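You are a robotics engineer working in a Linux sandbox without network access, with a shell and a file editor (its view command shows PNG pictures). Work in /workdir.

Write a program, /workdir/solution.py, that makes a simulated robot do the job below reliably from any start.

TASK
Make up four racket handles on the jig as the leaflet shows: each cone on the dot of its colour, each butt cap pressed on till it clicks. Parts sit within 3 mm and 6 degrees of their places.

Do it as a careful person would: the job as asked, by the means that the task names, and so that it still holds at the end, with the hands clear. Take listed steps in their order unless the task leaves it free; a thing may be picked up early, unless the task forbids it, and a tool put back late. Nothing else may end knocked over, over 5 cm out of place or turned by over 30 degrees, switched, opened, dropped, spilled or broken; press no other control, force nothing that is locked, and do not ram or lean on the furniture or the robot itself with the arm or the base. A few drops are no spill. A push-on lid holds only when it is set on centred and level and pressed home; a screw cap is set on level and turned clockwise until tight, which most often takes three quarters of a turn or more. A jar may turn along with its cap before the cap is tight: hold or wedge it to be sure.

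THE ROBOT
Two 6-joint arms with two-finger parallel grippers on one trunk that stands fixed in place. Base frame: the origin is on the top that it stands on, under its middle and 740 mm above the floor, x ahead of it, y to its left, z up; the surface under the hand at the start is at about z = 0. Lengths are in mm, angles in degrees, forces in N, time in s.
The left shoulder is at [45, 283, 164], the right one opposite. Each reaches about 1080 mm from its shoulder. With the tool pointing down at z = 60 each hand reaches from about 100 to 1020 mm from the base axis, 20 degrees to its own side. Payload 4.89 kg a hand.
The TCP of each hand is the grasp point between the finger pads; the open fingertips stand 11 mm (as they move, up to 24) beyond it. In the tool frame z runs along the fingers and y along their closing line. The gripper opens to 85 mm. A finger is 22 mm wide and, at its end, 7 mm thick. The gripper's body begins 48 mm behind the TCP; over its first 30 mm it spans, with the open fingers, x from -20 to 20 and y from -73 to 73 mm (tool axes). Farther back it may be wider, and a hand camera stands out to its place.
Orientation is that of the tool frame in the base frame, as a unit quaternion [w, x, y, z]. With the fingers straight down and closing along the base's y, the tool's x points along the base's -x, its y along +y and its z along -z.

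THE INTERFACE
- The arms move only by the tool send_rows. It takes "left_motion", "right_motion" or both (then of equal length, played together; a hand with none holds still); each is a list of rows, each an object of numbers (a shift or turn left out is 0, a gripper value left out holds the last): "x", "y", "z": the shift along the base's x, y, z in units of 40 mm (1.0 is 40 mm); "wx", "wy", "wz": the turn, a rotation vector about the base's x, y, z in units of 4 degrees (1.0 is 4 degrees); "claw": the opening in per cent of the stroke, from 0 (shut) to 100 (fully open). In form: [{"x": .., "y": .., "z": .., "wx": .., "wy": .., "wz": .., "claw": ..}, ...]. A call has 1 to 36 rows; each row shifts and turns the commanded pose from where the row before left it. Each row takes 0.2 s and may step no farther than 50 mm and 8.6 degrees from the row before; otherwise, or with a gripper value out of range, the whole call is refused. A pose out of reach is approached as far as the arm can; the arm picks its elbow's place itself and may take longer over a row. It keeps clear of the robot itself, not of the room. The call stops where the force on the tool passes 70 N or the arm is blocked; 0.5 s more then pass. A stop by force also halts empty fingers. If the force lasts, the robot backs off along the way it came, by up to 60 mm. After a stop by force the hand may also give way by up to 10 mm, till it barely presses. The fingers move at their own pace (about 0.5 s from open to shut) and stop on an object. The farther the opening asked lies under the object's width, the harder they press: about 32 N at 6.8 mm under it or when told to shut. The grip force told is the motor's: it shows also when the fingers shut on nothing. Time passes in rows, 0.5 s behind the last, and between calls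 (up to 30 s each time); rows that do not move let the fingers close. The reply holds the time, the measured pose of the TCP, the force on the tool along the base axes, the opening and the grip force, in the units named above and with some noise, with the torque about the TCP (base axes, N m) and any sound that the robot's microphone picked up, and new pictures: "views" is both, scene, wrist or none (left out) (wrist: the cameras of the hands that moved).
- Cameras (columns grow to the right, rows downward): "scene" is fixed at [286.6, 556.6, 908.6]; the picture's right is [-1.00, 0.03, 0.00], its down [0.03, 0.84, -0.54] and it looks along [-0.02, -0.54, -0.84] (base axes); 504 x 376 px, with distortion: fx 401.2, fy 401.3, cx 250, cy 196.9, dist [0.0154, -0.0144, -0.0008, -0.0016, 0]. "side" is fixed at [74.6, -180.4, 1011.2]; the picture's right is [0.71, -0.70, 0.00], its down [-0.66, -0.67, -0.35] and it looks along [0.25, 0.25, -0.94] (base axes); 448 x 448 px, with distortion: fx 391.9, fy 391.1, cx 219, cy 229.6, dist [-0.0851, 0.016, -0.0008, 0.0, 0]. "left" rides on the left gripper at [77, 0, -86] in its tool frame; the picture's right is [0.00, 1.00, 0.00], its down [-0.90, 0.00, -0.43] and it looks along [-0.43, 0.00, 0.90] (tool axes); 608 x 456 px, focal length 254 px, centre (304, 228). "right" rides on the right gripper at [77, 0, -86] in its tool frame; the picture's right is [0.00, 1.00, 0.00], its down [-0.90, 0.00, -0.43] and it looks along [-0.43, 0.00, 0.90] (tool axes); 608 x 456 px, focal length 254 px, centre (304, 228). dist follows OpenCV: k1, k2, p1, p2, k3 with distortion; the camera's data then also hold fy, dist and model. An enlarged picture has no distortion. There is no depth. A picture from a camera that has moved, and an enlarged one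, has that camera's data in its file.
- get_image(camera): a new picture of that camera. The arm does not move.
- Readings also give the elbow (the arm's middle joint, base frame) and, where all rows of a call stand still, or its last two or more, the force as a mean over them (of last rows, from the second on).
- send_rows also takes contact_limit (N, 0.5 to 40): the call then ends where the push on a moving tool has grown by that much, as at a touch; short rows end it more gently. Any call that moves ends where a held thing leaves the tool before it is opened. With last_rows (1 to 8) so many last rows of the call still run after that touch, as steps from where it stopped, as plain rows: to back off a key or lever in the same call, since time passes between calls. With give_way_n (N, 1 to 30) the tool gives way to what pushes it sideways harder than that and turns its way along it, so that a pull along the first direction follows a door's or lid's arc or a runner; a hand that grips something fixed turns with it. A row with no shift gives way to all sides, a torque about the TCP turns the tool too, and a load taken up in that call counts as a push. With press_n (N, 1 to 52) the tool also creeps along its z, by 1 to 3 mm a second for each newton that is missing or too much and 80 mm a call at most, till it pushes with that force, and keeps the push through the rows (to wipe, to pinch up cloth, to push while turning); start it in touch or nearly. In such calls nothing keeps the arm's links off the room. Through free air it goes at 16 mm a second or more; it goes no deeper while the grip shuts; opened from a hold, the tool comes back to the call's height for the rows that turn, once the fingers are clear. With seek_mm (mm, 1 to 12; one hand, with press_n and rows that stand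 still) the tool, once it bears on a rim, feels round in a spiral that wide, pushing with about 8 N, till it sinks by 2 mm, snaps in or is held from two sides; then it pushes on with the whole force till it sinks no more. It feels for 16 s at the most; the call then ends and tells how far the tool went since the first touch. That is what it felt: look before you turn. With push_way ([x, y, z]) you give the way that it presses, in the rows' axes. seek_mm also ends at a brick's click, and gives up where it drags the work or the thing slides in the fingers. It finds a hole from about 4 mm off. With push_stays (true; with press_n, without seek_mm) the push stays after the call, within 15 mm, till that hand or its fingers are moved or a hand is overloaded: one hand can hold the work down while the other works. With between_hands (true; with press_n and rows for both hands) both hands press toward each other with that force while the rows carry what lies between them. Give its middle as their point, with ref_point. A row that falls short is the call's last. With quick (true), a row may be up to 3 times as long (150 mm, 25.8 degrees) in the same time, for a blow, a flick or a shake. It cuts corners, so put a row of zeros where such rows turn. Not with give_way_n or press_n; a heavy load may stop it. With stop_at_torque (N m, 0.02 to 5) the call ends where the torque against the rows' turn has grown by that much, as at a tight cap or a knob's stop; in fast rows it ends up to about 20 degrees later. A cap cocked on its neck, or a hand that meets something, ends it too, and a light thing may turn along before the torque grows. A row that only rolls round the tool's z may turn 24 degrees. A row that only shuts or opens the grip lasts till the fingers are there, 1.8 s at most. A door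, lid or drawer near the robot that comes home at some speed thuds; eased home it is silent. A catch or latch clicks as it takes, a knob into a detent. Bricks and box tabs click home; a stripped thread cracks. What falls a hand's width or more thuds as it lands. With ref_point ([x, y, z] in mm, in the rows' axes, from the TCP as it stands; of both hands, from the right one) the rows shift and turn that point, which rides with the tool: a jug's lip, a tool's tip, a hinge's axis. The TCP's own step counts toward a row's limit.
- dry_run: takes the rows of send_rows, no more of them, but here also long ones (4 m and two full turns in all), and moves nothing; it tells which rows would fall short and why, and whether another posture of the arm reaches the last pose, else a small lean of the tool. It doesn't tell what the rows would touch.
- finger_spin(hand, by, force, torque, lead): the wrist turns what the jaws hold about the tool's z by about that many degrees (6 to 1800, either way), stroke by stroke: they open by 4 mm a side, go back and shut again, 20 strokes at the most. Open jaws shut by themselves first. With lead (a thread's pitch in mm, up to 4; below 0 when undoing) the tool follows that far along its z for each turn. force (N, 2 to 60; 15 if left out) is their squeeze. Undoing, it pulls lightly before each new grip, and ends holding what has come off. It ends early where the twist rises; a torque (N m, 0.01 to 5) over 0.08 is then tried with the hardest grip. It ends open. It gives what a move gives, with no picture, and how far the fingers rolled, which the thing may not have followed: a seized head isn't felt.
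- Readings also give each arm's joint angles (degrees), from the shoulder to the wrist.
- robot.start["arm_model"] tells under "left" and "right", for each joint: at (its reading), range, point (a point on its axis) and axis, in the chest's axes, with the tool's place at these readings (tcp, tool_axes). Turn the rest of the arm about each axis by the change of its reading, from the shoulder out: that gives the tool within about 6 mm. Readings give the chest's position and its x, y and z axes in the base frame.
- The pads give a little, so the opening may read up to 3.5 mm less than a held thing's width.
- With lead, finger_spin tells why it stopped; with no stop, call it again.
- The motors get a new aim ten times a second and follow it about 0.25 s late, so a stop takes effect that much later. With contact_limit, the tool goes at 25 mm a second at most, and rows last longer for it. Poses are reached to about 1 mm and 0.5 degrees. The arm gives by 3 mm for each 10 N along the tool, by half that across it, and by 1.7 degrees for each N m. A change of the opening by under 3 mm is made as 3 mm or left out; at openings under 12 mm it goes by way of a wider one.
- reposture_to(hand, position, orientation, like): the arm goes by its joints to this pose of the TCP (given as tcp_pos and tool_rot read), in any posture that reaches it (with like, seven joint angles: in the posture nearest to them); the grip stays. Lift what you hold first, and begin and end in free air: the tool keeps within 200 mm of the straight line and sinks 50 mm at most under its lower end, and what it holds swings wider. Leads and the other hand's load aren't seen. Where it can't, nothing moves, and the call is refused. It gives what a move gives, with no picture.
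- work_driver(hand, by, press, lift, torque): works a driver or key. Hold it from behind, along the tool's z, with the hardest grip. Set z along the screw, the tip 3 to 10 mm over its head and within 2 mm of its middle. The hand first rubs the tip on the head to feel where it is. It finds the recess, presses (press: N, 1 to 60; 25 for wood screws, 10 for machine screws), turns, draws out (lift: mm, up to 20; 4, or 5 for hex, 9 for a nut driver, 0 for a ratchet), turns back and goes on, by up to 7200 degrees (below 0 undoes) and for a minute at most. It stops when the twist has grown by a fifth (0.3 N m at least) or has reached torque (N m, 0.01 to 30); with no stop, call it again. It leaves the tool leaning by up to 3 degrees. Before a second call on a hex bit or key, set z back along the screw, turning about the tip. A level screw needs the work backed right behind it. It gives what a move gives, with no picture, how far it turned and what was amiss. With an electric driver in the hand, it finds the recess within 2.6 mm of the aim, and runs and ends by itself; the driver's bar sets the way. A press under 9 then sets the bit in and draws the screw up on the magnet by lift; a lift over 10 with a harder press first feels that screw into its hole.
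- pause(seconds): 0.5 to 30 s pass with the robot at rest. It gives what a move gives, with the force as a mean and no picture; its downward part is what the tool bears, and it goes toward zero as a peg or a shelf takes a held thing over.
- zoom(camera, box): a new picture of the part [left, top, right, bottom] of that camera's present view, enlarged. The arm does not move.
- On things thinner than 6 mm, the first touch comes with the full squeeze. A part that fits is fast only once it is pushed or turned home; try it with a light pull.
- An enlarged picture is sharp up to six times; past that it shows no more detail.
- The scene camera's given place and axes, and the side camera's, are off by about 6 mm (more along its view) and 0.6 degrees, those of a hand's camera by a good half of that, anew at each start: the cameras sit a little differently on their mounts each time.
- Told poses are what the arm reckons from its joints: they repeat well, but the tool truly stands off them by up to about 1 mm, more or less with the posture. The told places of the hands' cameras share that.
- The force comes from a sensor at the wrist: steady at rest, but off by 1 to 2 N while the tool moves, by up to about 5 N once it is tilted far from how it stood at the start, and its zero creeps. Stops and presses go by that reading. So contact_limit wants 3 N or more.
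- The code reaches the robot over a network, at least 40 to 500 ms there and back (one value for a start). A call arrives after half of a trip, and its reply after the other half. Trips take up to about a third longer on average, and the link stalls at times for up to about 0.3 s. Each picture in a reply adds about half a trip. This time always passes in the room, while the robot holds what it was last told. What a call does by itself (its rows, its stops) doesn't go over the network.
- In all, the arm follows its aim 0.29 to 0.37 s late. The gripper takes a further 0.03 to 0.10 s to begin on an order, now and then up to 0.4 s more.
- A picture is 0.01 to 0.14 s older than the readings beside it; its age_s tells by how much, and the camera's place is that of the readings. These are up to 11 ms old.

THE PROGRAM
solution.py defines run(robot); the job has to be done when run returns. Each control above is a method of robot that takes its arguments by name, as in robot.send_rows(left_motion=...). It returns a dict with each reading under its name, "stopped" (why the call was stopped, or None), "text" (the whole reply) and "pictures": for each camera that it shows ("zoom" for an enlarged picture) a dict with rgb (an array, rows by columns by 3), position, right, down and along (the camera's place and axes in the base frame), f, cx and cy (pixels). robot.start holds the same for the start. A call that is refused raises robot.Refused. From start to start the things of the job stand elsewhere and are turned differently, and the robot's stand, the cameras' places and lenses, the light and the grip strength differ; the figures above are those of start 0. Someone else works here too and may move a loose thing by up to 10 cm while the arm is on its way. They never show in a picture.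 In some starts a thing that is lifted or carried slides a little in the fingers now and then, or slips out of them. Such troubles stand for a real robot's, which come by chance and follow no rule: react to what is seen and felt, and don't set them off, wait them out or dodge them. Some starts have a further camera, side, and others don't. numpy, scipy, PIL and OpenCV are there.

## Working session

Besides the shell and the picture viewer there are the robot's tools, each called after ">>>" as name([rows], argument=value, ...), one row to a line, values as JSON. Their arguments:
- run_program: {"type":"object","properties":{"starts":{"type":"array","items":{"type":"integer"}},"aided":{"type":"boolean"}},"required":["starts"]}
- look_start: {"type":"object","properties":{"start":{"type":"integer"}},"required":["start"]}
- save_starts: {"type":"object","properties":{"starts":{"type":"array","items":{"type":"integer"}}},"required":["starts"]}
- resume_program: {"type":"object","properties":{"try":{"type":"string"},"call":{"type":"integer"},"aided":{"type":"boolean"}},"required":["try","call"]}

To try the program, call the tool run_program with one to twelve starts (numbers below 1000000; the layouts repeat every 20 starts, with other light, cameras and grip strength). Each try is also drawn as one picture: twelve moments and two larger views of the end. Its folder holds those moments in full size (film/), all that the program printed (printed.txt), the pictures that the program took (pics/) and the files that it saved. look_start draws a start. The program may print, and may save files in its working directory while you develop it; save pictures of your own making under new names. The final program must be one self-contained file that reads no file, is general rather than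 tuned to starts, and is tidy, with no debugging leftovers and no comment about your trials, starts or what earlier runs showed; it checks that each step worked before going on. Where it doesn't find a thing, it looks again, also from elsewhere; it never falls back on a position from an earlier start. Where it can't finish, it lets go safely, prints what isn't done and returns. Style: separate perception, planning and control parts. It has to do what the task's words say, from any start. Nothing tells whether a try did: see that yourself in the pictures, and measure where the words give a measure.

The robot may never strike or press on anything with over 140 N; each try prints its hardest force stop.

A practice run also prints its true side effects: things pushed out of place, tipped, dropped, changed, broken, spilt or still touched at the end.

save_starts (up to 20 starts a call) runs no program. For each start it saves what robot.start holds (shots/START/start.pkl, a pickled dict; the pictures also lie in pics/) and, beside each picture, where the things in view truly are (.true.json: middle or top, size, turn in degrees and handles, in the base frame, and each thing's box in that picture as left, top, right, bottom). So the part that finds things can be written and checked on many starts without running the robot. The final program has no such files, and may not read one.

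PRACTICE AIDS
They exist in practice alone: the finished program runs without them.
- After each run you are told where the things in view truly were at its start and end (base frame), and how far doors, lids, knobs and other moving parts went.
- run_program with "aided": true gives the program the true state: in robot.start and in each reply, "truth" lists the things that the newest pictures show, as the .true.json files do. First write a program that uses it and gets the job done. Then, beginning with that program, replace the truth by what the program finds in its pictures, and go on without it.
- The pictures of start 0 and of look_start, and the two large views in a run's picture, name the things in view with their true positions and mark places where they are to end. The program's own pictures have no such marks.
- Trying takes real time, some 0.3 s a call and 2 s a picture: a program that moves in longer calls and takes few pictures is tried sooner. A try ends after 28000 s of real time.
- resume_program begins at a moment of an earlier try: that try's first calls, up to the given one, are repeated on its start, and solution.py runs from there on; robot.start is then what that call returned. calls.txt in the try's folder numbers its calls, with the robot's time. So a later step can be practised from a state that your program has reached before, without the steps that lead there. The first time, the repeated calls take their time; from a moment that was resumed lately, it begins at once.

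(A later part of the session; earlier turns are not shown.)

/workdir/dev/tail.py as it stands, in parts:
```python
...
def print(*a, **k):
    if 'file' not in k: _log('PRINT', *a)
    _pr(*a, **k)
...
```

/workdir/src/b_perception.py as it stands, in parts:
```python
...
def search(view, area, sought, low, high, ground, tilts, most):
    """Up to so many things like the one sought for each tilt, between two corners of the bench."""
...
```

```bash
cd /workdir && export OMP_NUM_THREADS=1 && cp dev/src_023/b_perception.py src/b_perception.py && diff -r dev/src_023 src; (python dev/mc.py cone 0 60 > v/mc_cone2.txt 2>&1 &) ; grep -B12 "slipped" runs/023_start72/log.txt | grep -v "plan None\|  jig \| board " | cut -c1-170 | tail -9; sleep 500; cut -c1-140 v/mc_cap2.txt | grep -v " 0 \['seat"
```

```text
diff -r dev/src_023/c_planning.py src/c_planning.py
9c9,10
< WORK_GAP = 3.0         # the least room that the hand needs at the work
---
> WORK_GAP = 3.0         # the room that the hand needs at the work
> LEAST_GAP = 1.5        # ... what it makes do with where there is no other way
128c129
<         seen_end_on = shape is HANDLE and -60 <= pitch <= -30
---
>         seen_end_on = shape is not CAP and -60 <= pitch <= -30
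140c141
<     pads += [(side * 6, depth, cost) for side in (-1, 1)
---
>     pads += [(side * 5, depth, cost) for side in (-1, 1)
250c251
<             if gaps.min() >= WORK_GAP:
---
>             if gaps.min() >= LEAST_GAP:
253c254
<                 crowding = 3 * np.sum(np.maximum(1 - gaps / 16, 0) ** 2)
---
>                 crowding = np.sum(3 * ramp(gaps, 16, 0) ** 2 + 8 * ramp(gaps, WORK_GAP, LEAST_GAP))
diff -r dev/src_023/e_job.py src/e_job.py
246c246
<         if down_to(MOUTH[shape] - 6, 1, 8):
---
>         if down_to(max(MOUTH[shape] - 16, highest + 2), 1, 8):
[368 1030s]   plan left c5.6 g0 open44 lean5 pick3.6 [ 243.9 -331.8   33.4]
[372 1041s]      left {'contact_limit': 12} [243.8, -330.4, 97.2] F [0.1, -0.8, -0.8] w 0.0 stopped in row 13 (left hand): the held thing left the tool; the comma []
[374 1046s] PRINT Trouble: the butt cap has slipped out of the fingers
--
[640 2008s]   plan right c3.4 g0 open44 lean0 pick2.1 [361.8 -43.8  28.8]
[642 2010s]   examine butt cap [361.1 -43.7   7.5] h-179.8 t180.0 s1.00
[644 2012s]   plan right c3.3 g0 open44 lean0 pick2.1 [361.1 -43.7  28.8]
[648 2022s]      right {'contact_limit': 12} [361.1, -43.4, 102.2] F [-0.1, 0.1, -0.1] w 0.0 stopped in row 15 (right hand): the held thing left the tool; the comm []
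[650 2027s] PRINT Trouble: the butt cap has slipped out of the fingers
0 layout 17 [ 236.26 -106.49   15.5 ] 180 ['rest88/16 c18 g1.2', 'seat c15 g0.5'] 14s
1 layout 9 [ 242.16 -236.28   22.6 ] 90 ['rest0/8 c17 g1.2', 'seat c4 g0'] 2s
2 layout 16 [ 224.5  -209.65   14.6 ] 90 ['rest0/8 c17 g1.2', 'seat c4 g0'] 2s
3 layout 16 [257.13 -17.21  14.6 ] 90 ['rest0/8 c16 g1.2', 'seat c4 g0'] 4s
4 layout 14 [ 106.91 -223.99   14.6 ] 90 ['rest88/32 c10 g1.2', 'seat c14 g0.5'] 8s
5 layout 13 [ 273.53 -174.74   15.5 ] 180 ['rest88/32 c16 g1.2', 'seat c12 g0.5'] 5s
6 layout 9 [ 173.12 -177.48   15.5 ] 180 ['rest88/24 c18 g1.2', 'seat c12 g0.5'] 13s
7 layout 18 [ 273.74 -111.34   14.6 ] 90 ['rest0/8 c16 g1.2', 'seat c4 g0'] 2s
9 layout 9 [ 347.75 -194.66   22.6 ] 90 ['rest88/32 c8 g0.5', 'rest0/8 c16 g1.2', 'seat c4 g0'] 15s
10 layout 15 [ 380.12 -296.1    15.5 ] 180 ['rest88/32 c18 g1.2', 'seat c12 g0.5'] 5s
11 layout 2 [ 131.9  -149.67    7.5 ] 180 ['rest88/40 c20 g1.2', 'seat c12 g0.5'] 9s
13 layout 18 [ 266.31 -365.46   22.6 ] 90 ['rest0/8 c18 g1.2', 'seat c4 g0'] 1s
16 layout 11 [ 223.82 -143.58   15.5 ] 180 ['rest88/40 c19 g1.2', 'seat c14 g0.5'] 14s
17 layout 15 [ 393.64 -322.48   22.6 ] 90 ['rest88/32 c9 g6', 'seat c15 g0.5'] 7s
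19 layout 12 [ 250.93 -249.08   22.6 ] 90 ['rest0/8 c25 g2.7', 'seat c4 g0'] 2s
24 layout 8 [ 171.73 -259.43    7.5 ] 180 ['rest88/16 c17 g1.2', 'seat c13 g0.5'] 8s
27 layout 0 [ 398.98 -175.57   15.5 ] 180 ['rest88/24 c24 g2.7', 'seat c13 g0.5'] 9s
36 layout 8 [140.72 -82.76  14.6 ] 90 ['rest88/8 c5 g0.5', 'seat c13 g0.5'] 5s
37 layout 3 [294.65 -76.6   22.6 ] 90 ['rest88/24 c6 g0.5', 'seat c13 g0.5'] 9s
43 layout 10 [ 322.96 -144.81   22.6 ] 90 ['rest0/8 c17 g1.2', 'seat c4 g0'] 2s
44 layout 13 [ 154.35 -110.09    7.5 ] 180 ['rest88/16 c20 g1.2', 'seat c12 g0.5'] 5s
45 layout 18 [ 217.62 -203.43    7.5 ] 180 ['rest180/8 c9 g0.5', 'rest88/16 c16 g1.2', 'seat c12 g0.5'] 37s
49 layout 0 [ 196.14 -295.75    7.5 ] 180 ['rest88/24 c24 g2.7', 'seat c13 g0.5'] 8s
52 layout 19 [ 171.72 -240.84   22.6 ] 90 ['rest88/32 c7 g0.5', 'rest0/8 c15 g1.2', 'seat c4 g0'] 13s
53 layout 15 [ 291.68 -361.17   15.5 ] 180 ['rest88/24 c18 g1.2', 'seat c12 g0.5'] 5s
54 layout 5 [380.67  32.86  14.6 ] 90 ['rest88/24 c11 g2.0', 'seat c13 g0.5'] 11s
55 layout 19 [ 227.13 -305.89   22.6 ] 90 ['rest0/8 c19 g1.2', 'seat c4 g0'] 2s
56 layout 7 [ 298.1  -218.54   15.5 ] 180 ['rest88/32 c16 g1.2', 'seat c12 g0.5'] 9s
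58 layout 10 [ 359.24 -313.22    7.5 ] 180 ['rest88/24 c18 g1.2', 'seat c12 g0.5'] 5s
59 layout 15 [ 369.07 -297.04   22.6 ] 90 ['rest0/8 c17 g1.2', 'seat c4 g0'] 2s
60 layout 3 [ 240.34 -206.26   22.6 ] 90 ['rest0/8 c16 g1.2', 'seat c4 g0'] 3s
61 layout 9 [ 162.58 -307.25    7.5 ] 180 ['rest88/24 c29 g1.2', 'seat c12 g0.5'] 12s
63 layout 9 [ 247.72 -226.13   15.5 ] 180 ['rest88/24 c20 g1.2', 'seat c12 g0.5'] 12s
65 layout 3 [ 146.13 -115.43   14.6 ] 90 ['rest88/32 c9 g6', 'seat c12 g0.5'] 9s
66 layout 18 [ 200.66 -329.86   15.5 ] 180 ['rest88/16 c16 g1.2', 'seat c12 g0.5'] 12s
67 layout 15 [ 319.87 -467.77   14.6 ] 90 ['rest88/32 c5 g0', 'seat c12 g0.5'] 4s
68 layout 10 [ 369.69 -343.89   14.6 ] 90 ['rest88/24 c6 g0', 'seat c13 g0.5'] 6s
69 layout 1 [ 178.74 -147.28   15.5 ] 180 ['rest88/16 c16 g1.2', 'seat c14 g0.5'] 9s
73 layout 16 [ 273.94 -115.92   22.6 ] 90 ['rest0/8 c17 g1.2', 'seat c4 g0'] 3s
75 layout 13 [ 270.43 -209.68   22.6 ] 90 ['rest0/8 c16 g1.2', 'seat c4 g0'] 2s
77 layout 1 [ 269.34 -124.88   22.6 ] 90 ['rest88/8 c3 g0', 'seat c15 g0.5'] 4s
```

```bash
cd /workdir && python - <<'E'
import glob,re,collections,numpy as np
S=collections.defaultdict(list)
for d in sorted(glob.glob('runs/02[123]*/log.txt')):
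    for l in open(d):
        m=re.search(r'\[ *(\d+).*  (seated|held|examine) ([a-z ]+) \[.* s([\d.]+)(?: off \[([^\]]*)\])?',l)
        if m:
            off=np.linalg.norm(np.array(m.group(5).split(),float)) if m.group(5) else 0
            S[m.group(2),m.group(3)].append((float(m.group(4)),off,d[5:16],int(m.group(1))))
for k,v in sorted(S.items()):
    s=np.array([x[0] for x in v]); o=np.array([x[1] for x in v])
    print(k,len(v),np.percentile(s,(0,5,25,50)).round(2),'off',np.percentile(o,(50,95,100)).round(1),[(x[2],x[3]) for x in sorted(v)[:2] if x[0]<.55])
E
cut -c1-140 v/mc_cone2.txt | awk '{print}' | grep -c seat; grep FAIL v/mc_cone2.txt; grep -c FAIL v/mc_cone.txt
```

```text
('examine', 'blue cone') 34 [0.91 0.93 0.97 0.99] off [0. 0. 0.] []
('examine', 'butt cap') 171 [0.85 0.96 0.99 1.  ] off [0. 0. 0.] []
('examine', 'green cone') 35 [0.94 0.97 0.98 0.99] off [0. 0. 0.] []
('examine', 'handle') 151 [0.6  0.75 0.88 0.93] off [0. 0. 0.] []
('examine', 'red cone') 36 [0.93 0.96 0.99 1.  ] off [0. 0. 0.] []
('examine', 'yellow cone') 36 [0.97 0.98 1.   1.  ] off [0. 0. 0.] []
('held', 'blue cone') 36 [0.67 0.68 0.92 0.98] off [0. 0. 0.] []
('held', 'butt cap') 127 [0.73 0.86 0.95 0.98] off [0. 0. 0.] []
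('held', 'green cone') 33 [0.79 0.96 0.98 1.  ] off [0. 0. 0.] []
('held', 'handle') 131 [0.82 0.87 0.94 0.97] off [0. 0. 0.] []
('held', 'red cone') 40 [0.6  0.72 0.96 0.98] off [0. 0. 0.] []
('held', 'yellow cone') 47 [0.62 0.74 0.94 0.99] off [0. 0. 0.] []
('seated', 'blue cone') 32 [0.49 0.5  0.5  0.53] off [1.9 2.2 2.3] [('022_start60', 104), ('022_start56', 106)]
('seated', 'butt cap') 254 [0.85 0.93 0.97 0.99] off [0.6 1.5 1.9] []
('seated', 'green cone') 32 [0.58 0.59 0.63 0.64] off [2.  2.4 2.5] []
('seated', 'handle') 255 [0.91 0.98 1.   1.  ] off [0.6 1.  1.3] []
('seated', 'red cone') 32 [0.58 0.58 0.62 0.63] off [2.  2.4 2.5] []
('seated', 'yellow cone') 32 [0.54 0.55 0.58 0.59] off [2.  2.2 2.3] [('023_start64', 85), ('022_start56', 84)]
26
2
```

```bash
cd /workdir && cat build.sh && wc -l src/*.py && tail -5 v/mc_cone2.txt && grep -c . v/mc_cone2.txt; grep FAIL v/mc_cone2.txt; ps aux | grep -v grep | grep python
```

```text
#!/bin/sh
cd /workdir; cat src/*.py > solution.py
[ "$1" = final ] || cat dev/tail.py >> solution.py
python -c "import ast;ast.parse(open('solution.py').read())" && wc -l solution.py
  281 src/a_model.py
  629 src/b_perception.py
  435 src/c_planning.py
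  176 src/d_control.py
  399 src/e_job.py
 1920 total
55 layout 19 [ 302.13 -319.89   18.43] 80 ['seat c11 g1.2'] 2s
56 layout 7 [ 358.49 -188.23   18.43] 80 ['seat c17 g1.2'] 5s
57 layout 1 [ 160.83 -228.66   18.43] 80 ['seat c14 g1.2'] 2s
58 layout 10 [ 430.56 -191.84   18.43] 80 ['rest80/288 c16 g7.2', 'seat c11 g0.5'] 105s
59 layout 15 [ 483.56 -319.91   18.43] 80 ['seat c12 g1.2'] 2s
60
52 layout 19 [ 226.06 -253.39   18.43] 80 ['FAIL'] 319s
```

```bash
cd /workdir && cat src/e_job.py
```

```text
# ======================================================================================
# The job
# ======================================================================================

TRIES = 4
PRESS_FORCES = (18, 34, 52)
OVER_LEAFLET = 325.0   # a height of the TCP at which the hand passes over the leaflet
HEIGHT_DOUBT = {CONE: 3.5, HANDLE: 8.0, CAP: 2.5}   # how well the height of a held part is known


class Job:
    """One hand works at a time; the other waits at its park, high over the back of the bench."""

    def __init__(self, robot):
        start = robot.start
        arms = {side: Arm(start["arm_model"][side], np.array(start["chest position"])) for side in SIDES}
        self.link, self.bench = Link(robot), Bench()
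        self.hands = {side: Hand(self.link, side) for side in SIDES}
        self.eyes = Eyes(self.link, self.hands, arms)
        self.planner = Planner(self.bench, arms, lambda side: self.hands[side].pose)
        self.hand = None   # the one that is away from its park

    # Getting about

    def stow(self):
        """Lifts both hands over the leaflet, draws them from under the shelf and parks them."""
        for side, sign in SIDES.items():
            hand = self.hands[side]
            hand.glide(shift(z=max(OVER_LEAFLET - hand.pose[2, 3], 0)) @ hand.pose)
            hand.glide(shift(280, 220 * sign, hand.pose[2, 3]) @ DOWN)
            hand.glide(shift(250, 220 * sign, 600) @ DOWN)
            hand.glide(self.planner.parks[side])

    def park(self):
        if self.hand:
            if not self.travel(self.hand.side, self.planner.parks[self.hand.side]):
                raise Trouble(f"the {self.hand.side} hand finds no way back")
            self.hand.spread(85)
            self.hand = None

    def travel(self, side, goal, opening=None, beyond=()):
        """Takes a hand to a goal if there is a way there, and on through the poses `beyond`."""
        hand = self.hands[side]
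        opening = hand.opening if opening is None else opening
        legs = self.planner.route(side, goal, hand.width if hand.load else opening, hand.load)
        if legs is None:
            return False
        if self.hand is not hand:
            self.park()
        if not hand.reaches([pose for leg in legs for pose in leg] + list(beyond)):
            return False
        self.hand = hand
        if not hand.load:
            hand.spread(opening)
        for leg in legs:
            hand.follow(leg)
        return True

    def visit(self, side, accesses, opening=None, rise=0.0, back=0.0):
        """Goes to the first access that can be reached, or stops so far above and behind it."""
        for access in accesses[:8]:
            if self.travel(side, shift(z=rise) @ access.tool @ shift(z=-back), opening, [access.tool]):
                return access
        return None

    def side_costs(self):
        return {side: 1.5 * (self.hand not in (None, hand)) for side, hand in self.hands.items()}

    def withdraw(self):
        """Opens the hand and draws it back from the work."""
        self.hand.spread(self.hand.opening)
        if self.hand.feel(-STANDOFF * self.hand.pose[:3, 2], limit=10):
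            raise Trouble(f"the {self.hand.side} hand is caught")

    # Looking

    def take_stock(self):
        """Surveys the bench from the parks and, if something is missing, from elsewhere too."""
        self.park()
        overviews = [self.eyes.overview(side) for side in SIDES]
        wholes = [whole for whole, _ in overviews]
        tiles = [tile for _, some in overviews for tile in some]
        if not self.bench.seated:
            measure_room(wholes, self.bench)
        if not survey(tiles, self.bench):
            for side, sign in SIDES.items():
                places = self.planner.viewpoints(side, (300, 270 * sign, 0), 420)
                if self.visit(side, self.planner.by_effort(side, places), 85):
                    tiles += [self.eyes.look(side)]
            self.park()
            survey(tiles, self.bench)
        if self.bench.jig is None:
            raise Trouble("the jig is not in sight")

    def calibrate(self, side):
        views = []
        for distance, roll in ((380, 0), (190, -135), (190, -45), (190, 45), (190, 135)):
            places = self.planner.viewpoints(side, self.bench.jig.centre, distance)
            places.sort(key=lambda place: place.cost + abs(np.degrees(place.posture[5]) - roll) / 25)
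            if self.visit(side, places, 85):
                views.append(self.eyes.look(side))
        if len(views) < 3:
            raise Trouble(f"the {side} hand cannot look at the jig from enough sides")
        calibrate(self.eyes.cameras[side], views, self.bench.jig)

    def prepare(self):
        if self.bench.jig is None:
            self.take_stock()
        for side, camera in self.eyes.cameras.items():
            if not camera.calibrated:
                self.calibrate(side)

    def look_closely(self, thing, margin):
        """Updates what is round a thing, and gives an enlarged picture of it."""
        whole = self.eyes.look(self.hand.side)
        refresh(whole, self.bench, thing)
        return self.eyes.close_up(self.hand.side, whole, carry(thing.pose, thing.shape.corners), margin)

    def confirm(self, shape, station):
        """Whether a part is seen on its seat, from where the hand is or from another side."""
        side = self.hand.side
        for attempt in range(3):
            if attempt:
                places = self.planner.viewpoints(side, self.bench.seat(shape, station).centre, 190)
                places = [place for place in places if not self.hand.near(place.tool, 999, 70)]
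                self.visit(side, self.planner.by_effort(side, places), 85)
            view = self.look_closely(self.bench.seat(shape, station), 15)
            seat = self.bench.seat(shape, station)
            seen = find_seated(view, seat, self.bench.assembly_without(station))
            if seen.score > 0.4 and length(seen.centre - seat.centre) < 3:
                return seen
        return None

    # Handling

    def approach(self, parts, target, spare_plans=()):
        """Goes to look at one of the parts from where it can be taken for a target."""
        failures = Counter()
        for plan in chain(self.planner.plans(parts, target, self.side_costs()), spare_plans):
            if failures[plan.side, plan.part] < 3:
                if self.visit(plan.side, [plan.pick], plan.grasp.opening, back=STANDOFF):
                    return plan
                failures[plan.side, plan.part] += 1
        return None

    def inspect(self, part):
        """Has a close look at a part, with whichever hand can."""
        part.examined = True
        for side in sorted(SIDES, key=self.side_costs().get):
            if self.visit(side, self.planner.inspections(side, part), 85):
                examine(self.look_closely(part, 15), part, self.bench)
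                return

    def take(self, parts, target):
        """Picks up one of the parts for a target, and tells whether any of them can go there."""
        plan = self.approach(parts, target)
        for attempt in range(TRIES):
            if plan is None:
                return False
            hand, looked_from, part, before = self.hand, self.hand.pose, plan.part, replace(plan.part)
            examine(self.look_closely(part, 15), part, self.bench)
            move = part.centre - before.centre
            confirmed = length(move) < 3 and part.pose[:3, 2] @ before.pose[:3, 2] > 0.99
            same = replace(plan, pick=replace(plan.pick, tool=shift(*move) @ plan.pick.tool))
            plan = self.approach([part], target, [same] if confirmed else [])
            if plan and (confirmed and attempt > 0 or self.hand is hand and hand.near(looked_from, 25, 30)):
                self.grip(plan)
                return True
        raise Trouble(f"no steady look at the {parts[0].label}")

    def grip(self, plan):
        hand, part = self.hand, plan.part
        hand.aim(plan.pick.tool @ shift(z=-STANDOFF), np.array([0, 0, STANDOFF]))
        try:
            hand.feel(plan.pick.tool[:3, 3] - hand.pose[:3, 3])
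            if not hand.near(plan.pick.tool, 3.5, 3):
                raise Trouble(f"something is in the way of the fingers at the {part.label}")
            hand.shut()
            if not -7 < hand.width - plan.grasp.width < 4:
                raise Trouble(f"the fingers have missed the {part.label}")
            hand.load, hand.span = replace(part, pose=plan.grasp.held), hand.width
            if hand.feel((0, 0, self.planner.lift(part)), limit=12):
                raise Trouble(f"the {part.label} does not come free")
        except Trouble:
            self.withdraw()
            raise
        self.bench.loose.remove(part)

    def carry_to(self, target):
        """Takes the held part to the end of a target's way, and gives the access that it is for."""
        hand = self.hand
        places = self.planner.accesses(hand.side, target, hand.load.pose, hand.opening)
        places = self.planner.by_effort(hand.side, places)
        return self.visit(hand.side, places, rise=target.rise, back=target.back)

    def put_down(self, targets):
        """Sets the held part on the top at the first of some targets that can be reached."""
        hand = self.hand
        for target in targets:
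            if self.carry_to(target):
                hand.feel((0, 0, 25 - target.rise))
                hand.feel((0, 0, -30), step=1.5, limit=5)
                self.bench.loose.append(replace(hand.held, examined=False))
                self.withdraw()
                return
        raise Trouble(f"there is no place to put the {hand.load.label} down")

    def line_up(self, station):
        """Brings the held part just over its seat, by what the camera shows of both."""
        hand, bench, shape = self.hand, self.bench, self.hand.load.shape
        for _ in range(TRIES):
            target = self.planner.seating(bench.seat(shape, station))
            if not self.carry_to(target):
                raise Trouble(f"there is no way to the seat of the {hand.load.label}")
            whole = self.eyes.look(hand.side)
            others = bench.assembly() + bench.loose + [hand.held]
            if in_sight(whole, bench.jig, others) > 0.25 and not track(whole, bench.jig, others, flat):
                raise Trouble("the jig is not where it was")
            seat = bench.seat(shape, station)
            shown = [hand.held, seat] if shape is CAP else [hand.held]
            corners = np.vstack([carry(thing.pose, shape.corners) for thing in shown])
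            view = self.eyes.close_up(hand.side, whole, corners, 12)
            hand.load = find_held(view, hand.load, hand.pose)
            if shape is CAP:
                handle = find_seated(view, bench.seat(HANDLE, station), [hand.held])
                if handle.score < 0.4:
                    continue
                top = handle.pose @ shift(z=HANDLE.top)
                seat.pose = shift(*top[:2, 3], SEAT[CAP]) @ turn(z=heading(top))
            goal = shift(z=target.rise) @ nearest_variant(seat, hand.held.pose).pose @ inverse(hand.load.pose)
            if hand.near(goal @ shift(z=-target.back), 12, 8):
                hand.aim(goal, hand.load.pose[:3, 3])
                return
        raise Trouble(f"the {hand.load.label} cannot be lined up")

    def lower(self, seek):
        """Slides the lined-up part down, and tells whether it came to rest on its seat."""
        hand, shape = self.hand, self.hand.load.shape
        highest, lowest = SEAT[shape] + HEIGHT_DOUBT[shape], SEAT[shape] - HEIGHT_DOUBT[shape]

        def down_to(height, step, limit):
            return hand.feel((0, 0, min(height - hand.held.pose[2, 3], 0)), step, limit)

        if down_to(max(MOUTH[shape] - 16, highest + 2), 1, 8):
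            if not seek:
                return False
            hand.push(10, seek_mm=5)
        if down_to(highest + 1.5, 5, 14):
            return False
        for _ in range(3):
            if not hand.touch((0, 0, lowest - 4.5 - hand.held.pose[2, 3]), 1, 8):
                break
            if hand.held.pose[2, 3] < highest:
                return True
        return False

    def put_on(self, station):
        """Puts the held part on a station, lets go of it and checks that it is there."""
        hand, part = self.hand, self.hand.load
        for attempt in range(TRIES):
            self.line_up(station)
            hover, clicks = hand.pose[2, 3], self.link.clicks
            try:
                if self.lower(seek=attempt > 0):
                    break
                hand.feel((0, 0, hover - hand.pose[2, 3]), limit=20)
            except Trouble:
                if hand.load:
                    raise
                break
        else:
            raise Trouble(f"the {part.label} does not go on")
        self.withdraw()
        if not self.confirm(part.shape, station):
            raise Trouble(f"the {part.label} is not on its seat")
        self.bench.seated.add((part.shape, station))
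        if part.shape is CAP and self.link.clicks > clicks:
            self.bench.clicked.add(station)

    def move_aside(self, part, target):
        """Sets a part down anew on its way to a target, and tells whether it could be taken."""
        for rest in self.planner.stopovers(part, target):
            if self.take([part], rest):
                self.put_down(chain([rest], self.planner.rests(part)))
                return True
        return False

    def mount(self, shape, station):
        """Fetches the part for a station, by way of the bench top if one grasp will not do."""
        for _ in range(3 * TRIES):
            seat = self.bench.seat(shape, station)
            parts = [part for part in self.bench.loose if part.label == seat.label]
            if not parts:
                raise Trouble(f"no loose {seat.label} is in sight")
            target = self.planner.seating(seat)
            if self.take(parts, target):
                self.put_on(station)
                return
            unseen = [part for part in parts if not part.examined]
            if unseen:
                self.inspect(unseen[0])
            elif not any(self.move_aside(part, target) for part in sorted(parts, key=lambda part: part.tilt)):
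                break
        raise Trouble(f"the {seat.label} cannot be reached")

    def press(self, station):
        """Presses a cap with the shut fingertips, harder each time, till it clicks."""
        cap = self.bench.seat(CAP, station)
        costs = self.side_costs()
        ways = {side: self.planner.by_effort(side, self.planner.presses(side, cap)) for side in SIDES}
        sides = [side for side in SIDES if ways[side]]
        sides.sort(key=lambda side: costs[side] + ways[side][0].cost)
        access = next(filter(None, (self.visit(side, ways[side], 0, back=STANDOFF) for side in sides)), None)
        seen = access and self.confirm(CAP, station)
        if not seen:
            raise Trouble("the cap cannot be reached for pressing")
        hand, clicks = self.hand, self.link.clicks
        access = replace(access, tool=shift(*(seen.centre - cap.centre) * (1, 1, 0)) @ access.tool)
        if not self.visit(hand.side, [access], 0):
            raise Trouble("the cap cannot be reached for pressing")
        if hand.touch((0, 0, -HOVER - 5), 1, 5):
            for force in PRESS_FORCES:
                if self.link.clicks == clicks:
                    hand.push(force)
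        if self.link.clicks > clicks:
            self.bench.clicked.add(station)
        hand.glide(access.tool)
        hand.glide(access.tool @ shift(z=-STANDOFF))
        if station not in self.bench.clicked:
            raise Trouble("the cap has not clicked")

    # The whole

    def recover(self):
        if self.hand and self.hand.load:
            self.put_down(self.planner.rests(self.hand.load))
        self.take_stock()

    def work_through(self, steps):
        """Does the steps, coming back to those that went wrong a few times."""
        failures = dict.fromkeys(steps, 0)
        stale = False
        while failures:
            step = min(failures, key=failures.get)
            try:
                if stale:
                    self.recover()
                stale = False
                step()
                del failures[step]
            except Trouble as trouble:
                print(f"Trouble: {trouble}")
                stale = True
                failures[step] += 1
                if failures[step] == TRIES:
                    del failures[step]

    def finish_station(self, shape, station):
        if (shape, station) not in self.bench.seated:
            self.mount(shape, station)
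        if shape is CAP and station not in self.bench.clicked:
            self.press(station)

    def work(self):
        self.stow()
        self.work_through([self.prepare])
        if not all(camera.calibrated for camera in self.eyes.cameras.values()):
            raise Trouble("the cameras could not be set by the jig")
        stations = self.planner.stations()
        for shape in PARTS:
            self.work_through([self.recover])
            self.work_through([partial(self.finish_station, shape, station) for station in stations])
            stations = [station for station in stations if (shape, station) in self.bench.seated]

    def leave(self):
        """Leaves the hands empty and clear of the work."""
        if self.hand and self.hand.load:
            self.put_down(self.planner.rests(self.hand.load))
        self.park()

    def undone(self):
        missing = [f"station {station + 1} has no {shape.name}" for shape in PARTS
                   for station in range(len(STATIONS)) if (shape, station) not in self.bench.seated]
        return missing + [f"the cap of station {station + 1} has not clicked"
                          for shape, station in self.bench.seated
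                          if shape is CAP and station not in self.bench.clicked]


def run(robot):
    job = Job(robot)
    for stage in (job.work, job.leave):
        try:
            stage()
        except Trouble as trouble:
            print(f"Trouble: {trouble}")
    undone = job.undone()
    print("Not done: " + "; ".join(undone) if undone else "All four handles are made up.")
```

```bash
cd /workdir && cat src/a_model.py src/d_control.py
```

```text
"""Makes up four racket handles on the jig: the cones, then the handles, then the butt caps.

Lengths are in mm. A pose is a 4 x 4 matrix in the base frame. The frame of a part lies in the
middle of the end that goes on first, with z along its axis and x and y square to its flats.
"""
from collections import Counter
from dataclasses import dataclass, field, replace
from functools import lru_cache, partial
from itertools import chain, product

import cv2
import numpy as np
from scipy.sparse.csgraph import dijkstra
from scipy.spatial.transform import Rotation

# ======================================================================================
# Model: poses, shapes and what is known of the bench
# ======================================================================================

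SIDES = {"right": -1, "left": 1}
COLOURS = ("green", "red", "blue", "yellow")
JIG_TOP, PIN_TOP, BOARD_TOP = 26.0, 121.0, 8.0
STATIONS = (-105.0, -35.0, 35.0, 105.0)
DOT_RADIUS = 21.15
DOWN = np.diag([-1.0, 1.0, -1.0, 1.0])


class Trouble(Exception):
    """A step did not go as planned."""


def shift(x=0.0, y=0.0, z=0.0):
    pose = np.eye(4)
    pose[:3, 3] = x, y, z
    return pose


def turn(x=0.0, y=0.0, z=0.0):
    """The pose that turns by a rotation vector, given in degrees."""
    pose = np.eye(4)
    pose[:3, :3] = cv2.Rodrigues(np.radians([x, y, z]))[0]
    return pose


def inverse(pose):
    return np.linalg.inv(pose)


def carry(pose, points):
    """Points as one pose, or each of a stack of poses, places them."""
    return points @ np.swapaxes(pose[..., :3, :3], -1, -2) + pose[..., None, :3, 3]


def difference(start, end):
    """The shift and the rotation vector (degrees) that lead from one pose to another."""
    rotation = Rotation.from_matrix(end[:3, :3] @ start[:3, :3].T)
    return end[:3, 3] - start[:3, 3], rotation.as_rotvec(degrees=True)


def length(vectors):
    return np.linalg.norm(vectors, axis=-1)


def lean(axis):
    """Degrees between a direction and straight up."""
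    return np.degrees(np.arccos(np.clip(axis[..., 2], -1, 1)))


def heading(pose):
    return np.degrees(np.arctan2(pose[1, 0], pose[0, 0]))


def ring(radius, z, sides=40, x=0.0, y=0.0):
    """Corners of a level polygon; the radius is that of its flats."""
    angles = (np.arange(sides) + 0.5) * 2 * np.pi / sides
    reach = radius / np.cos(np.pi / sides)
    return np.c_[x + reach * np.cos(angles), y + reach * np.sin(angles), np.full(sides, z)]


class Piece:
    """A convex piece of a shape, bounded by a box or by a cylinder along z."""

    def __init__(self, corners, cylinder):
        self.corners, self.cylinder = corners, cylinder
        self.middle = (corners.max(0) + corners.min(0)) / 2
        self.half = (corners.max(0) - corners.min(0)) / 2
        self.radius = length((corners - self.middle)[:, :2]).max()

    def distance(self, points):
        over = np.abs(points - self.middle)
        if self.cylinder:
            over = np.stack([length(over[..., :2]) - self.radius, over[..., 2] - self.half[2]], -1)
        else:
            over = over - self.half
        return length(np.maximum(over, 0)) + np.minimum(over.max(-1), 0)

    def skin(self, spacing):
        """Points spread over the piece's bounds."""
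        counts = np.ceil(2 * self.half / spacing).astype(int) + 1
        if self.cylinder:
            levels = np.linspace(-self.half[2], self.half[2], counts[2])
            return self.middle + np.vstack([ring(0.93 * self.radius, z, 8) for z in levels])
        grid = np.array(list(product(*(np.linspace(-1, 1, n) for n in counts))))
        return self.middle + grid[np.abs(grid).max(1) == 1] * self.half


def block(xs, ys, zs):
    return Piece(np.array(list(product(xs, ys, zs)), float), cylinder=False)


def lathe(profile, sides=40, x=0.0, y=0.0):
    """A piece made of rings, each given as (z, radius)."""
    return Piece(np.vstack([ring(r, z, sides, x, y) for z, r in profile]), cylinder=True)


def peg(x, y, top):
    return lathe([(0, 4), (top, 4)], 12, x, y)


@dataclass(eq=False)
class Shape:
    name: str
    body: list                                  # the pieces that make its outline
    extras: list = field(default_factory=list)  # pins, pegs and rims
    spots: list = field(default_factory=list)   # rings of another colour on its top
    tone: str = None                            # its colour, if all of its kind share one
    symmetry: int = 180                         # degrees about z that leave it as it was
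    tilts: tuple = (0,)                         # the tilts that it can rest at
    contrast: float = 0.16                      # the step that a picture makes at its outline
    sheens: tuple = (0,)                        # how far inside its outline its tone may begin

    def __post_init__(self):
        self.corners = np.vstack([piece.corners for piece in self.body])
        self.size = np.ptp(self.corners, axis=0)
        self.middle = (self.corners.max(0) + self.corners.min(0)) / 2
        self.pieces = self.body + self.extras
        self.width, self.top = self.size[:2].min(), self.corners[:, 2].max()


def board(name, half, pegs, peg_top):
    rims = [block((end * half, end * (half - 5)), (-75, 75), (0, 13)) for end in (-1, 1)]
    return Shape(name, [block((-half, half), (-75, 75), (0, BOARD_TOP))],
                 extras=rims + [peg(x, y, peg_top) for x, y in pegs], tone="brown")


CONE = Shape("cone", [lathe([(0, 6.25), (19.5, 8.6)]),
                      lathe([(19.5, 8.6), (37, 12.6), (49.2, 12.7)])],
             symmetry=15, tilts=(0, 80, 180), contrast=0.45, sheens=(0, 1.5, 3))
HANDLE = Shape("handle", [lathe([(11.5, 12), (148.5, 12), (150, 10.6)], 8),
                          lathe([(0, 8.75), (11.5, 8.75)])],
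               tone="wood", symmetry=45, tilts=(0, 90))
CAP = Shape("butt cap", [lathe([(0, 14.4), (13.7, 14.6), (15, 13.5)], 8)],
            spots=[ring(8, 15.1)], tone="dark", symmetry=45, tilts=(0, 22, 88, 180),
            contrast=0.35)
JIG = Shape("jig", [block((-143.6, 143.6), (-34.1, 34.1), (JIG_TOP - 0.5, JIG_TOP))],
            extras=[block((-145, 145), (-35, 35), (0, JIG_TOP))]
            + [peg(x, 0, PIN_TOP) for x in STATIONS],
            spots=[ring(DOT_RADIUS, JIG_TOP, x=x) for x in STATIONS], tone="grey")
DOTS = Shape("dots", [lathe([(JIG_TOP, DOT_RADIUS + 2)], x=x) for x in STATIONS])
TRAY_PEGS = list(product((8, 88), (-36, 36)))
TRAY = board("cone board", 130, TRAY_PEGS, 33)
RACK = board("handle board", 85, product((-40, 40), (-36, 36)), 43)
LEAFLET = Shape("leaflet", [block((0, 330), (-225, 225), (-150, 0))])
LEAFLET_SLOPE = 54
POST = Shape("post", [block((-75, 85), (-45, 45), (0, 100))])

PARTS = (CONE, HANDLE, CAP)                      # in the order of the leaflet
SEAT = {CONE: JIG_TOP, HANDLE: 64.0, CAP: 203.5}  # height of a part's frame once it is home
MOUTH = {CONE: PIN_TOP, HANDLE: PIN_TOP, CAP: 214.0}  # ... and where it begins to go on
REST_TILTS = {CONE: (0, 80, 180), HANDLE: (90, 0), CAP: (0, 88, 180)}  # how it may be put down


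@dataclass(eq=False)
class Thing:
    shape: Shape
    pose: np.ndarray
    colour: str = None
    score: float = 0.0
    examined: bool = False   # whether it has been seen from close by

    @property
    def tone(self):
        return self.colour or self.shape.tone

    @property
    def centre(self):
        return carry(self.pose, self.shape.middle)[0]

    @property
    def tilt(self):
        return lean(self.pose[:3, 2])

    @property
    def label(self):
        return f"{self.colour} {self.shape.name}" if self.colour else self.shape.name

    def distance(self, points):
        local = (points - self.pose[:3, 3]) @ self.pose[:3, :3]
        return np.min([piece.distance(local) for piece in self.shape.pieces], axis=0)

    def variants(self):
        """All poses in which it would look as it does."""
        return np.array([self.pose @ turn(z=angle) for angle in range(0, 360, self.shape.symmetry)])


def rod(start, end, radius):
    """A cylinder that encloses the capsule between two points."""
    span = length(end - start)
    pose = shift(*start)
    pose[:3, :3] = Rotation.align_vectors([end - start], [[0, 0, 1]])[0].as_matrix()
    return Thing(Shape("rod", [lathe([(-radius, radius), (span + radius, radius)], 12)]), pose)


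def edging(thing):
    """A band round the rim of a board or of the jig."""
    (x, y), zs = thing.shape.size[:2] / 2, (0, thing.shape.top)
    walls = [block((side * (x - 6), side * (x + 5)), (-y - 5, y + 5), zs) for side in (-1, 1)]
    walls += [block((-x, x), (side * (y - 3), side * (y + 5)), zs) for side in (-1, 1)]
    return Thing(Shape("edging", walls), thing.pose)


def fingertip(opening):
    """How far the fingertips stand beyond the TCP."""
    return np.sqrt(57.15 ** 2 - (opening / 2 - 4.9) ** 2) - 32.5


@lru_cache(maxsize=None)
def gripper(opening):
    """The gripper in the tool frame: its body is the fingers' ends, the rest are extras."""
    inner, tip = opening / 2, fingertip(opening)
    ends, rest = [], [block((-20, 20), (-30, 30), (-80, -48)),
                      block((36, 96), (-23, 23), (-120, -76)),
                      block((-54, -26), (-23, 23), (-120, -80))]
    for side in (-1, 1):
        def span(near, far):
            return side * near, side * far
        ends += [block((-11, 11), span(inner, inner + 7.2), (tip - 37.5, tip)),
                 block((-8, 8), span(inner + 7.2, inner + 13.5), (tip - 40, tip - 6.5))]
        rest += [block((-17, 17), span(inner + 2, inner + 24), (tip - 55, tip - 38)),
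                 block((-19, 19), span(inner, min(inner + 40, 74)), (tip - 75, tip - 52)),
                 block((-19, 19), span(28, 62 + inner / 3.5), (-98, tip - 75))]
    return Shape("gripper", ends, rest)


class Bench:
    """What is known of the bench and of how far the job has come."""

    def __init__(self):
        self.low = self.high = None   # corners (x, y) of the free top
        self.clutter = []
        self.jig = None
        self.dots = None              # the colour of each station
        self.boards = []
        self.loose = []
        self.mirages = []             # parts that a close look did not bear out
        self.seated = set()           # (shape, station)
        self.clicked = set()          # stations whose cap has clicked

    def seat(self, shape, station):
        """The part as it stands once it is home."""
        pose = self.jig.pose @ shift(STATIONS[station], 0, SEAT[shape])
        return Thing(shape, pose, self.dots[station] if shape is CONE else None)

    def assembly(self):
        return [self.seat(shape, station) for shape in PARTS for station in range(len(STATIONS))
                if (shape, station) in self.seated]

    def assembly_without(self, station):
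        return [self.seat(shape, other) for shape, other in self.seated if other != station]

    def things(self):
        jig = [self.jig] + self.assembly() if self.jig else []
        return [Thing(POST, np.eye(4))] + self.clutter + jig + self.boards + self.loose

    def ground(self, points):
        """The height of what a thing would rest on at these places."""
        height = np.zeros(points.shape[:-1])
        for thing in self.boards + ([self.jig] if self.jig else []):
            local = (points[..., :2] - thing.pose[:2, 3]) @ thing.pose[:2, :2]
            height[(np.abs(local) < thing.shape.size[:2] / 2).all(-1)] = thing.shape.top
        return height


# ======================================================================================
# Control: the robot's calls, the hands' moves and the taking of pictures
# ======================================================================================

MOST_ROWS = 36
ARM_GIVE = 0.5         # mm for each N along the tool
STILL = {"x": 0}
TILES = [(left, 74, left + 288, 290) for left in (24, 160, 296)]


class Link:
    """Passes calls to the robot, keeps its latest readings and counts the clicks that it hears."""

    def __init__(self, robot):
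        self.robot, self.readings, self.clicks = robot, robot.start, 0

    def call(self, control, **arguments):
        try:
            reply = getattr(self.robot, control)(**arguments)
        except self.robot.Refused as refusal:
            raise Trouble(f"{control} was refused: {refusal}") from refusal
        if "left_tcp_pos" in reply:
            self.readings = reply
        heard = [line for line in reply["text"].splitlines() if line.startswith("heard")]
        self.clicks += any("snap" in line or "click" in line for line in heard)
        return reply


def row(move, rotation=(0, 0, 0)):
    values = np.concatenate([np.divide(move, 40), np.divide(rotation, 4)])
    return dict(zip(("x", "y", "z", "wx", "wy", "wz"), values.tolist()))


class Hand:
    def __init__(self, link, side):
        self.link, self.side = link, side
        self.load = None     # the held part, in the tool frame
        self.span = 0.0      # its width between the pads
        self.opening = 85    # to which the fingers open

    @property
    def pose(self):
        pose = shift(*self.link.readings[f"{self.side}_tcp_pos"])
        w, x, y, z = self.link.readings[f"{self.side}_tool_rot"]
        pose[:3, :3] = Rotation.from_quat([x, y, z, w]).as_matrix()
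        return pose

    @property
    def width(self):
        return max(round(self.link.readings[f"{self.side}_width"]), 0)

    @property
    def held(self):
        """The held part in the base frame."""
        return replace(self.load, pose=self.pose @ self.load.pose)

    def near(self, pose, distance, degrees):
        move, rotation = difference(self.pose, pose)
        return length(move) < distance and length(rotation) < degrees

    def send(self, rows, **options):
        """Plays rows, and tells why they were stopped, if they were."""
        for first in range(0, len(rows), MOST_ROWS):
            motion = {f"{self.side}_motion": rows[first:first + MOST_ROWS]}
            stopped = self.link.call("send_rows", **motion, **options)["stopped"]
            if self.load and abs(self.width - self.span) > 5:
                lost, self.load = self.load, None
                raise Trouble(f"the {lost.label} has slipped out of the fingers")
            if stopped:
                return stopped
        return None

    def rows(self, poses):
        return [row(*difference(start, end)) for start, end in zip([self.pose, *poses], poses)]

    def line(self, goal, step):
        """Poses, a step apart, on the straight way to a goal."""
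        start = self.pose
        move, rotation = difference(start, goal)
        count = int(max(length(move) / step, length(rotation) / min(step, 7))) + 1
        return [shift(*start[:3, 3] + share * move) @ turn(*share * rotation) @ shift(*-start[:3, 3]) @ start
                for share in np.linspace(0, 1, count + 1)[1:]]

    def thin(self, poses, step, degrees):
        """As few of a fine run of poses as keep each step within bounds."""
        kept = [self.pose]
        for pose, following in zip(poses, poses[1:]):
            move, rotation = difference(kept[-1], following)
            if length(move) > step or length(rotation) > degrees:
                kept.append(pose)
        return kept[1:] + [poses[-1]]

    def reaches(self, poses):
        """Whether the robot agrees that it can follow a fine run of poses."""
        rows = self.rows(self.thin(poses, 90, 25))[:MOST_ROWS]
        return "every row is in reach" in self.link.call("dry_run", **{f"{self.side}_motion": rows})["text"]

    def follow(self, poses):
        """Goes through free air along a run of poses."""
        stopped = self.send(self.rows(self.thin(poses, 40, 7)) + [STILL] * 2)
        if stopped or not self.near(poses[-1], 6, 4):
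            raise Trouble(f"the {self.side} arm did not get there: {stopped or 'it fell short'}")

    def glide(self, goal):
        self.follow(self.line(goal, 4))

    def aim(self, goal, point):
        """Goes to a pose and trims it till a point of the tool frame is as it would be there."""
        self.glide(goal)
        for _ in range(4):
            error = (carry(goal, point) - carry(self.pose, point))[0] * (1, 1, 0)
            if np.abs(error).max() < 0.6:
                break
            self.send([row(np.round(error))] + [STILL] * 2)

    def touch(self, move, step, limit):
        """Shifts the tool till it meets a force, and tells whether it did."""
        count = int(np.ceil(length(move) / step))
        return bool(count and self.send([row(np.divide(move, count))] * count + [STILL], contact_limit=limit))

    def feel(self, move, step=5.0, limit=7.0):
        """Shifts the tool till something stops it twice at the same place; tells whether it did."""
        way, start, left = np.divide(move, length(move) + 1e-9), self.pose[:3, 3], length(move)
        while left > 0.5 and self.touch(way * left, step, limit):
            before, left = left, length(move) - (self.pose[:3, 3] - start) @ way
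            if before - left < 1.5:
                return True
        return False

    def push(self, force, **options):
        """Presses straight down with a force, and eases off again by as much as the arm gave."""
        self.send([STILL] * 6, press_n=force, push_way=[0, 0, -1], **options)
        self.send([row((0, 0, ARM_GIVE * force)), STILL])

    def spread(self, opening):
        """Sets the empty fingers, or lets go of what they hold."""
        self.load, self.opening = None, opening
        if abs(self.width - opening) > 2:
            self.send([{"claw": opening / 0.85}, STILL])

    def shut(self):
        self.send([{"claw": 0}, STILL, STILL])


class Eyes:
    """Takes pictures with the hand cameras and masks the robot in them."""

    def __init__(self, link, hands, arms):
        self.link, self.hands, self.arms = link, hands, arms
        self.cameras = {side: Camera() for side in SIDES}

    def look(self, side):
        picture = self.link.call("get_image", camera=side)["pictures"][side]
        masks = []
        for name, hand in self.hands.items():
            masks += self.arms[name].body(hand.pose, 66)[:5] + [Thing(gripper(hand.width), hand.pose)]
        return View(picture, self.cameras[side], masks)

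    def enlarge(self, side, whole, box):
        picture = self.link.call("zoom", camera=side, box=[int(edge) for edge in box])["pictures"]["zoom"]
        return View(picture, self.cameras[side], whole.masks, whole)

    def close_up(self, side, whole, points, margin):
        """An enlarged picture of some points and so many mm round them."""
        pixels = whole.project(points)
        span = np.ptp(pixels, axis=0) + 2 * margin * whole.scale(points.mean(0))
        size = np.clip(np.ceil(max(span / (4, 3))), 26, whole.size[0] // 4) * np.array([4, 3])
        corner = np.clip(np.round((pixels.min(0) + pixels.max(0) - size) / 2), 0, whole.size - size)
        return self.enlarge(side, whole, [*corner, *corner + size])

    def overview(self, side):
        """A whole picture and enlarged tiles of it."""
        whole = self.look(side)
        return whole, [self.enlarge(side, whole, box) for box in TILES]
```

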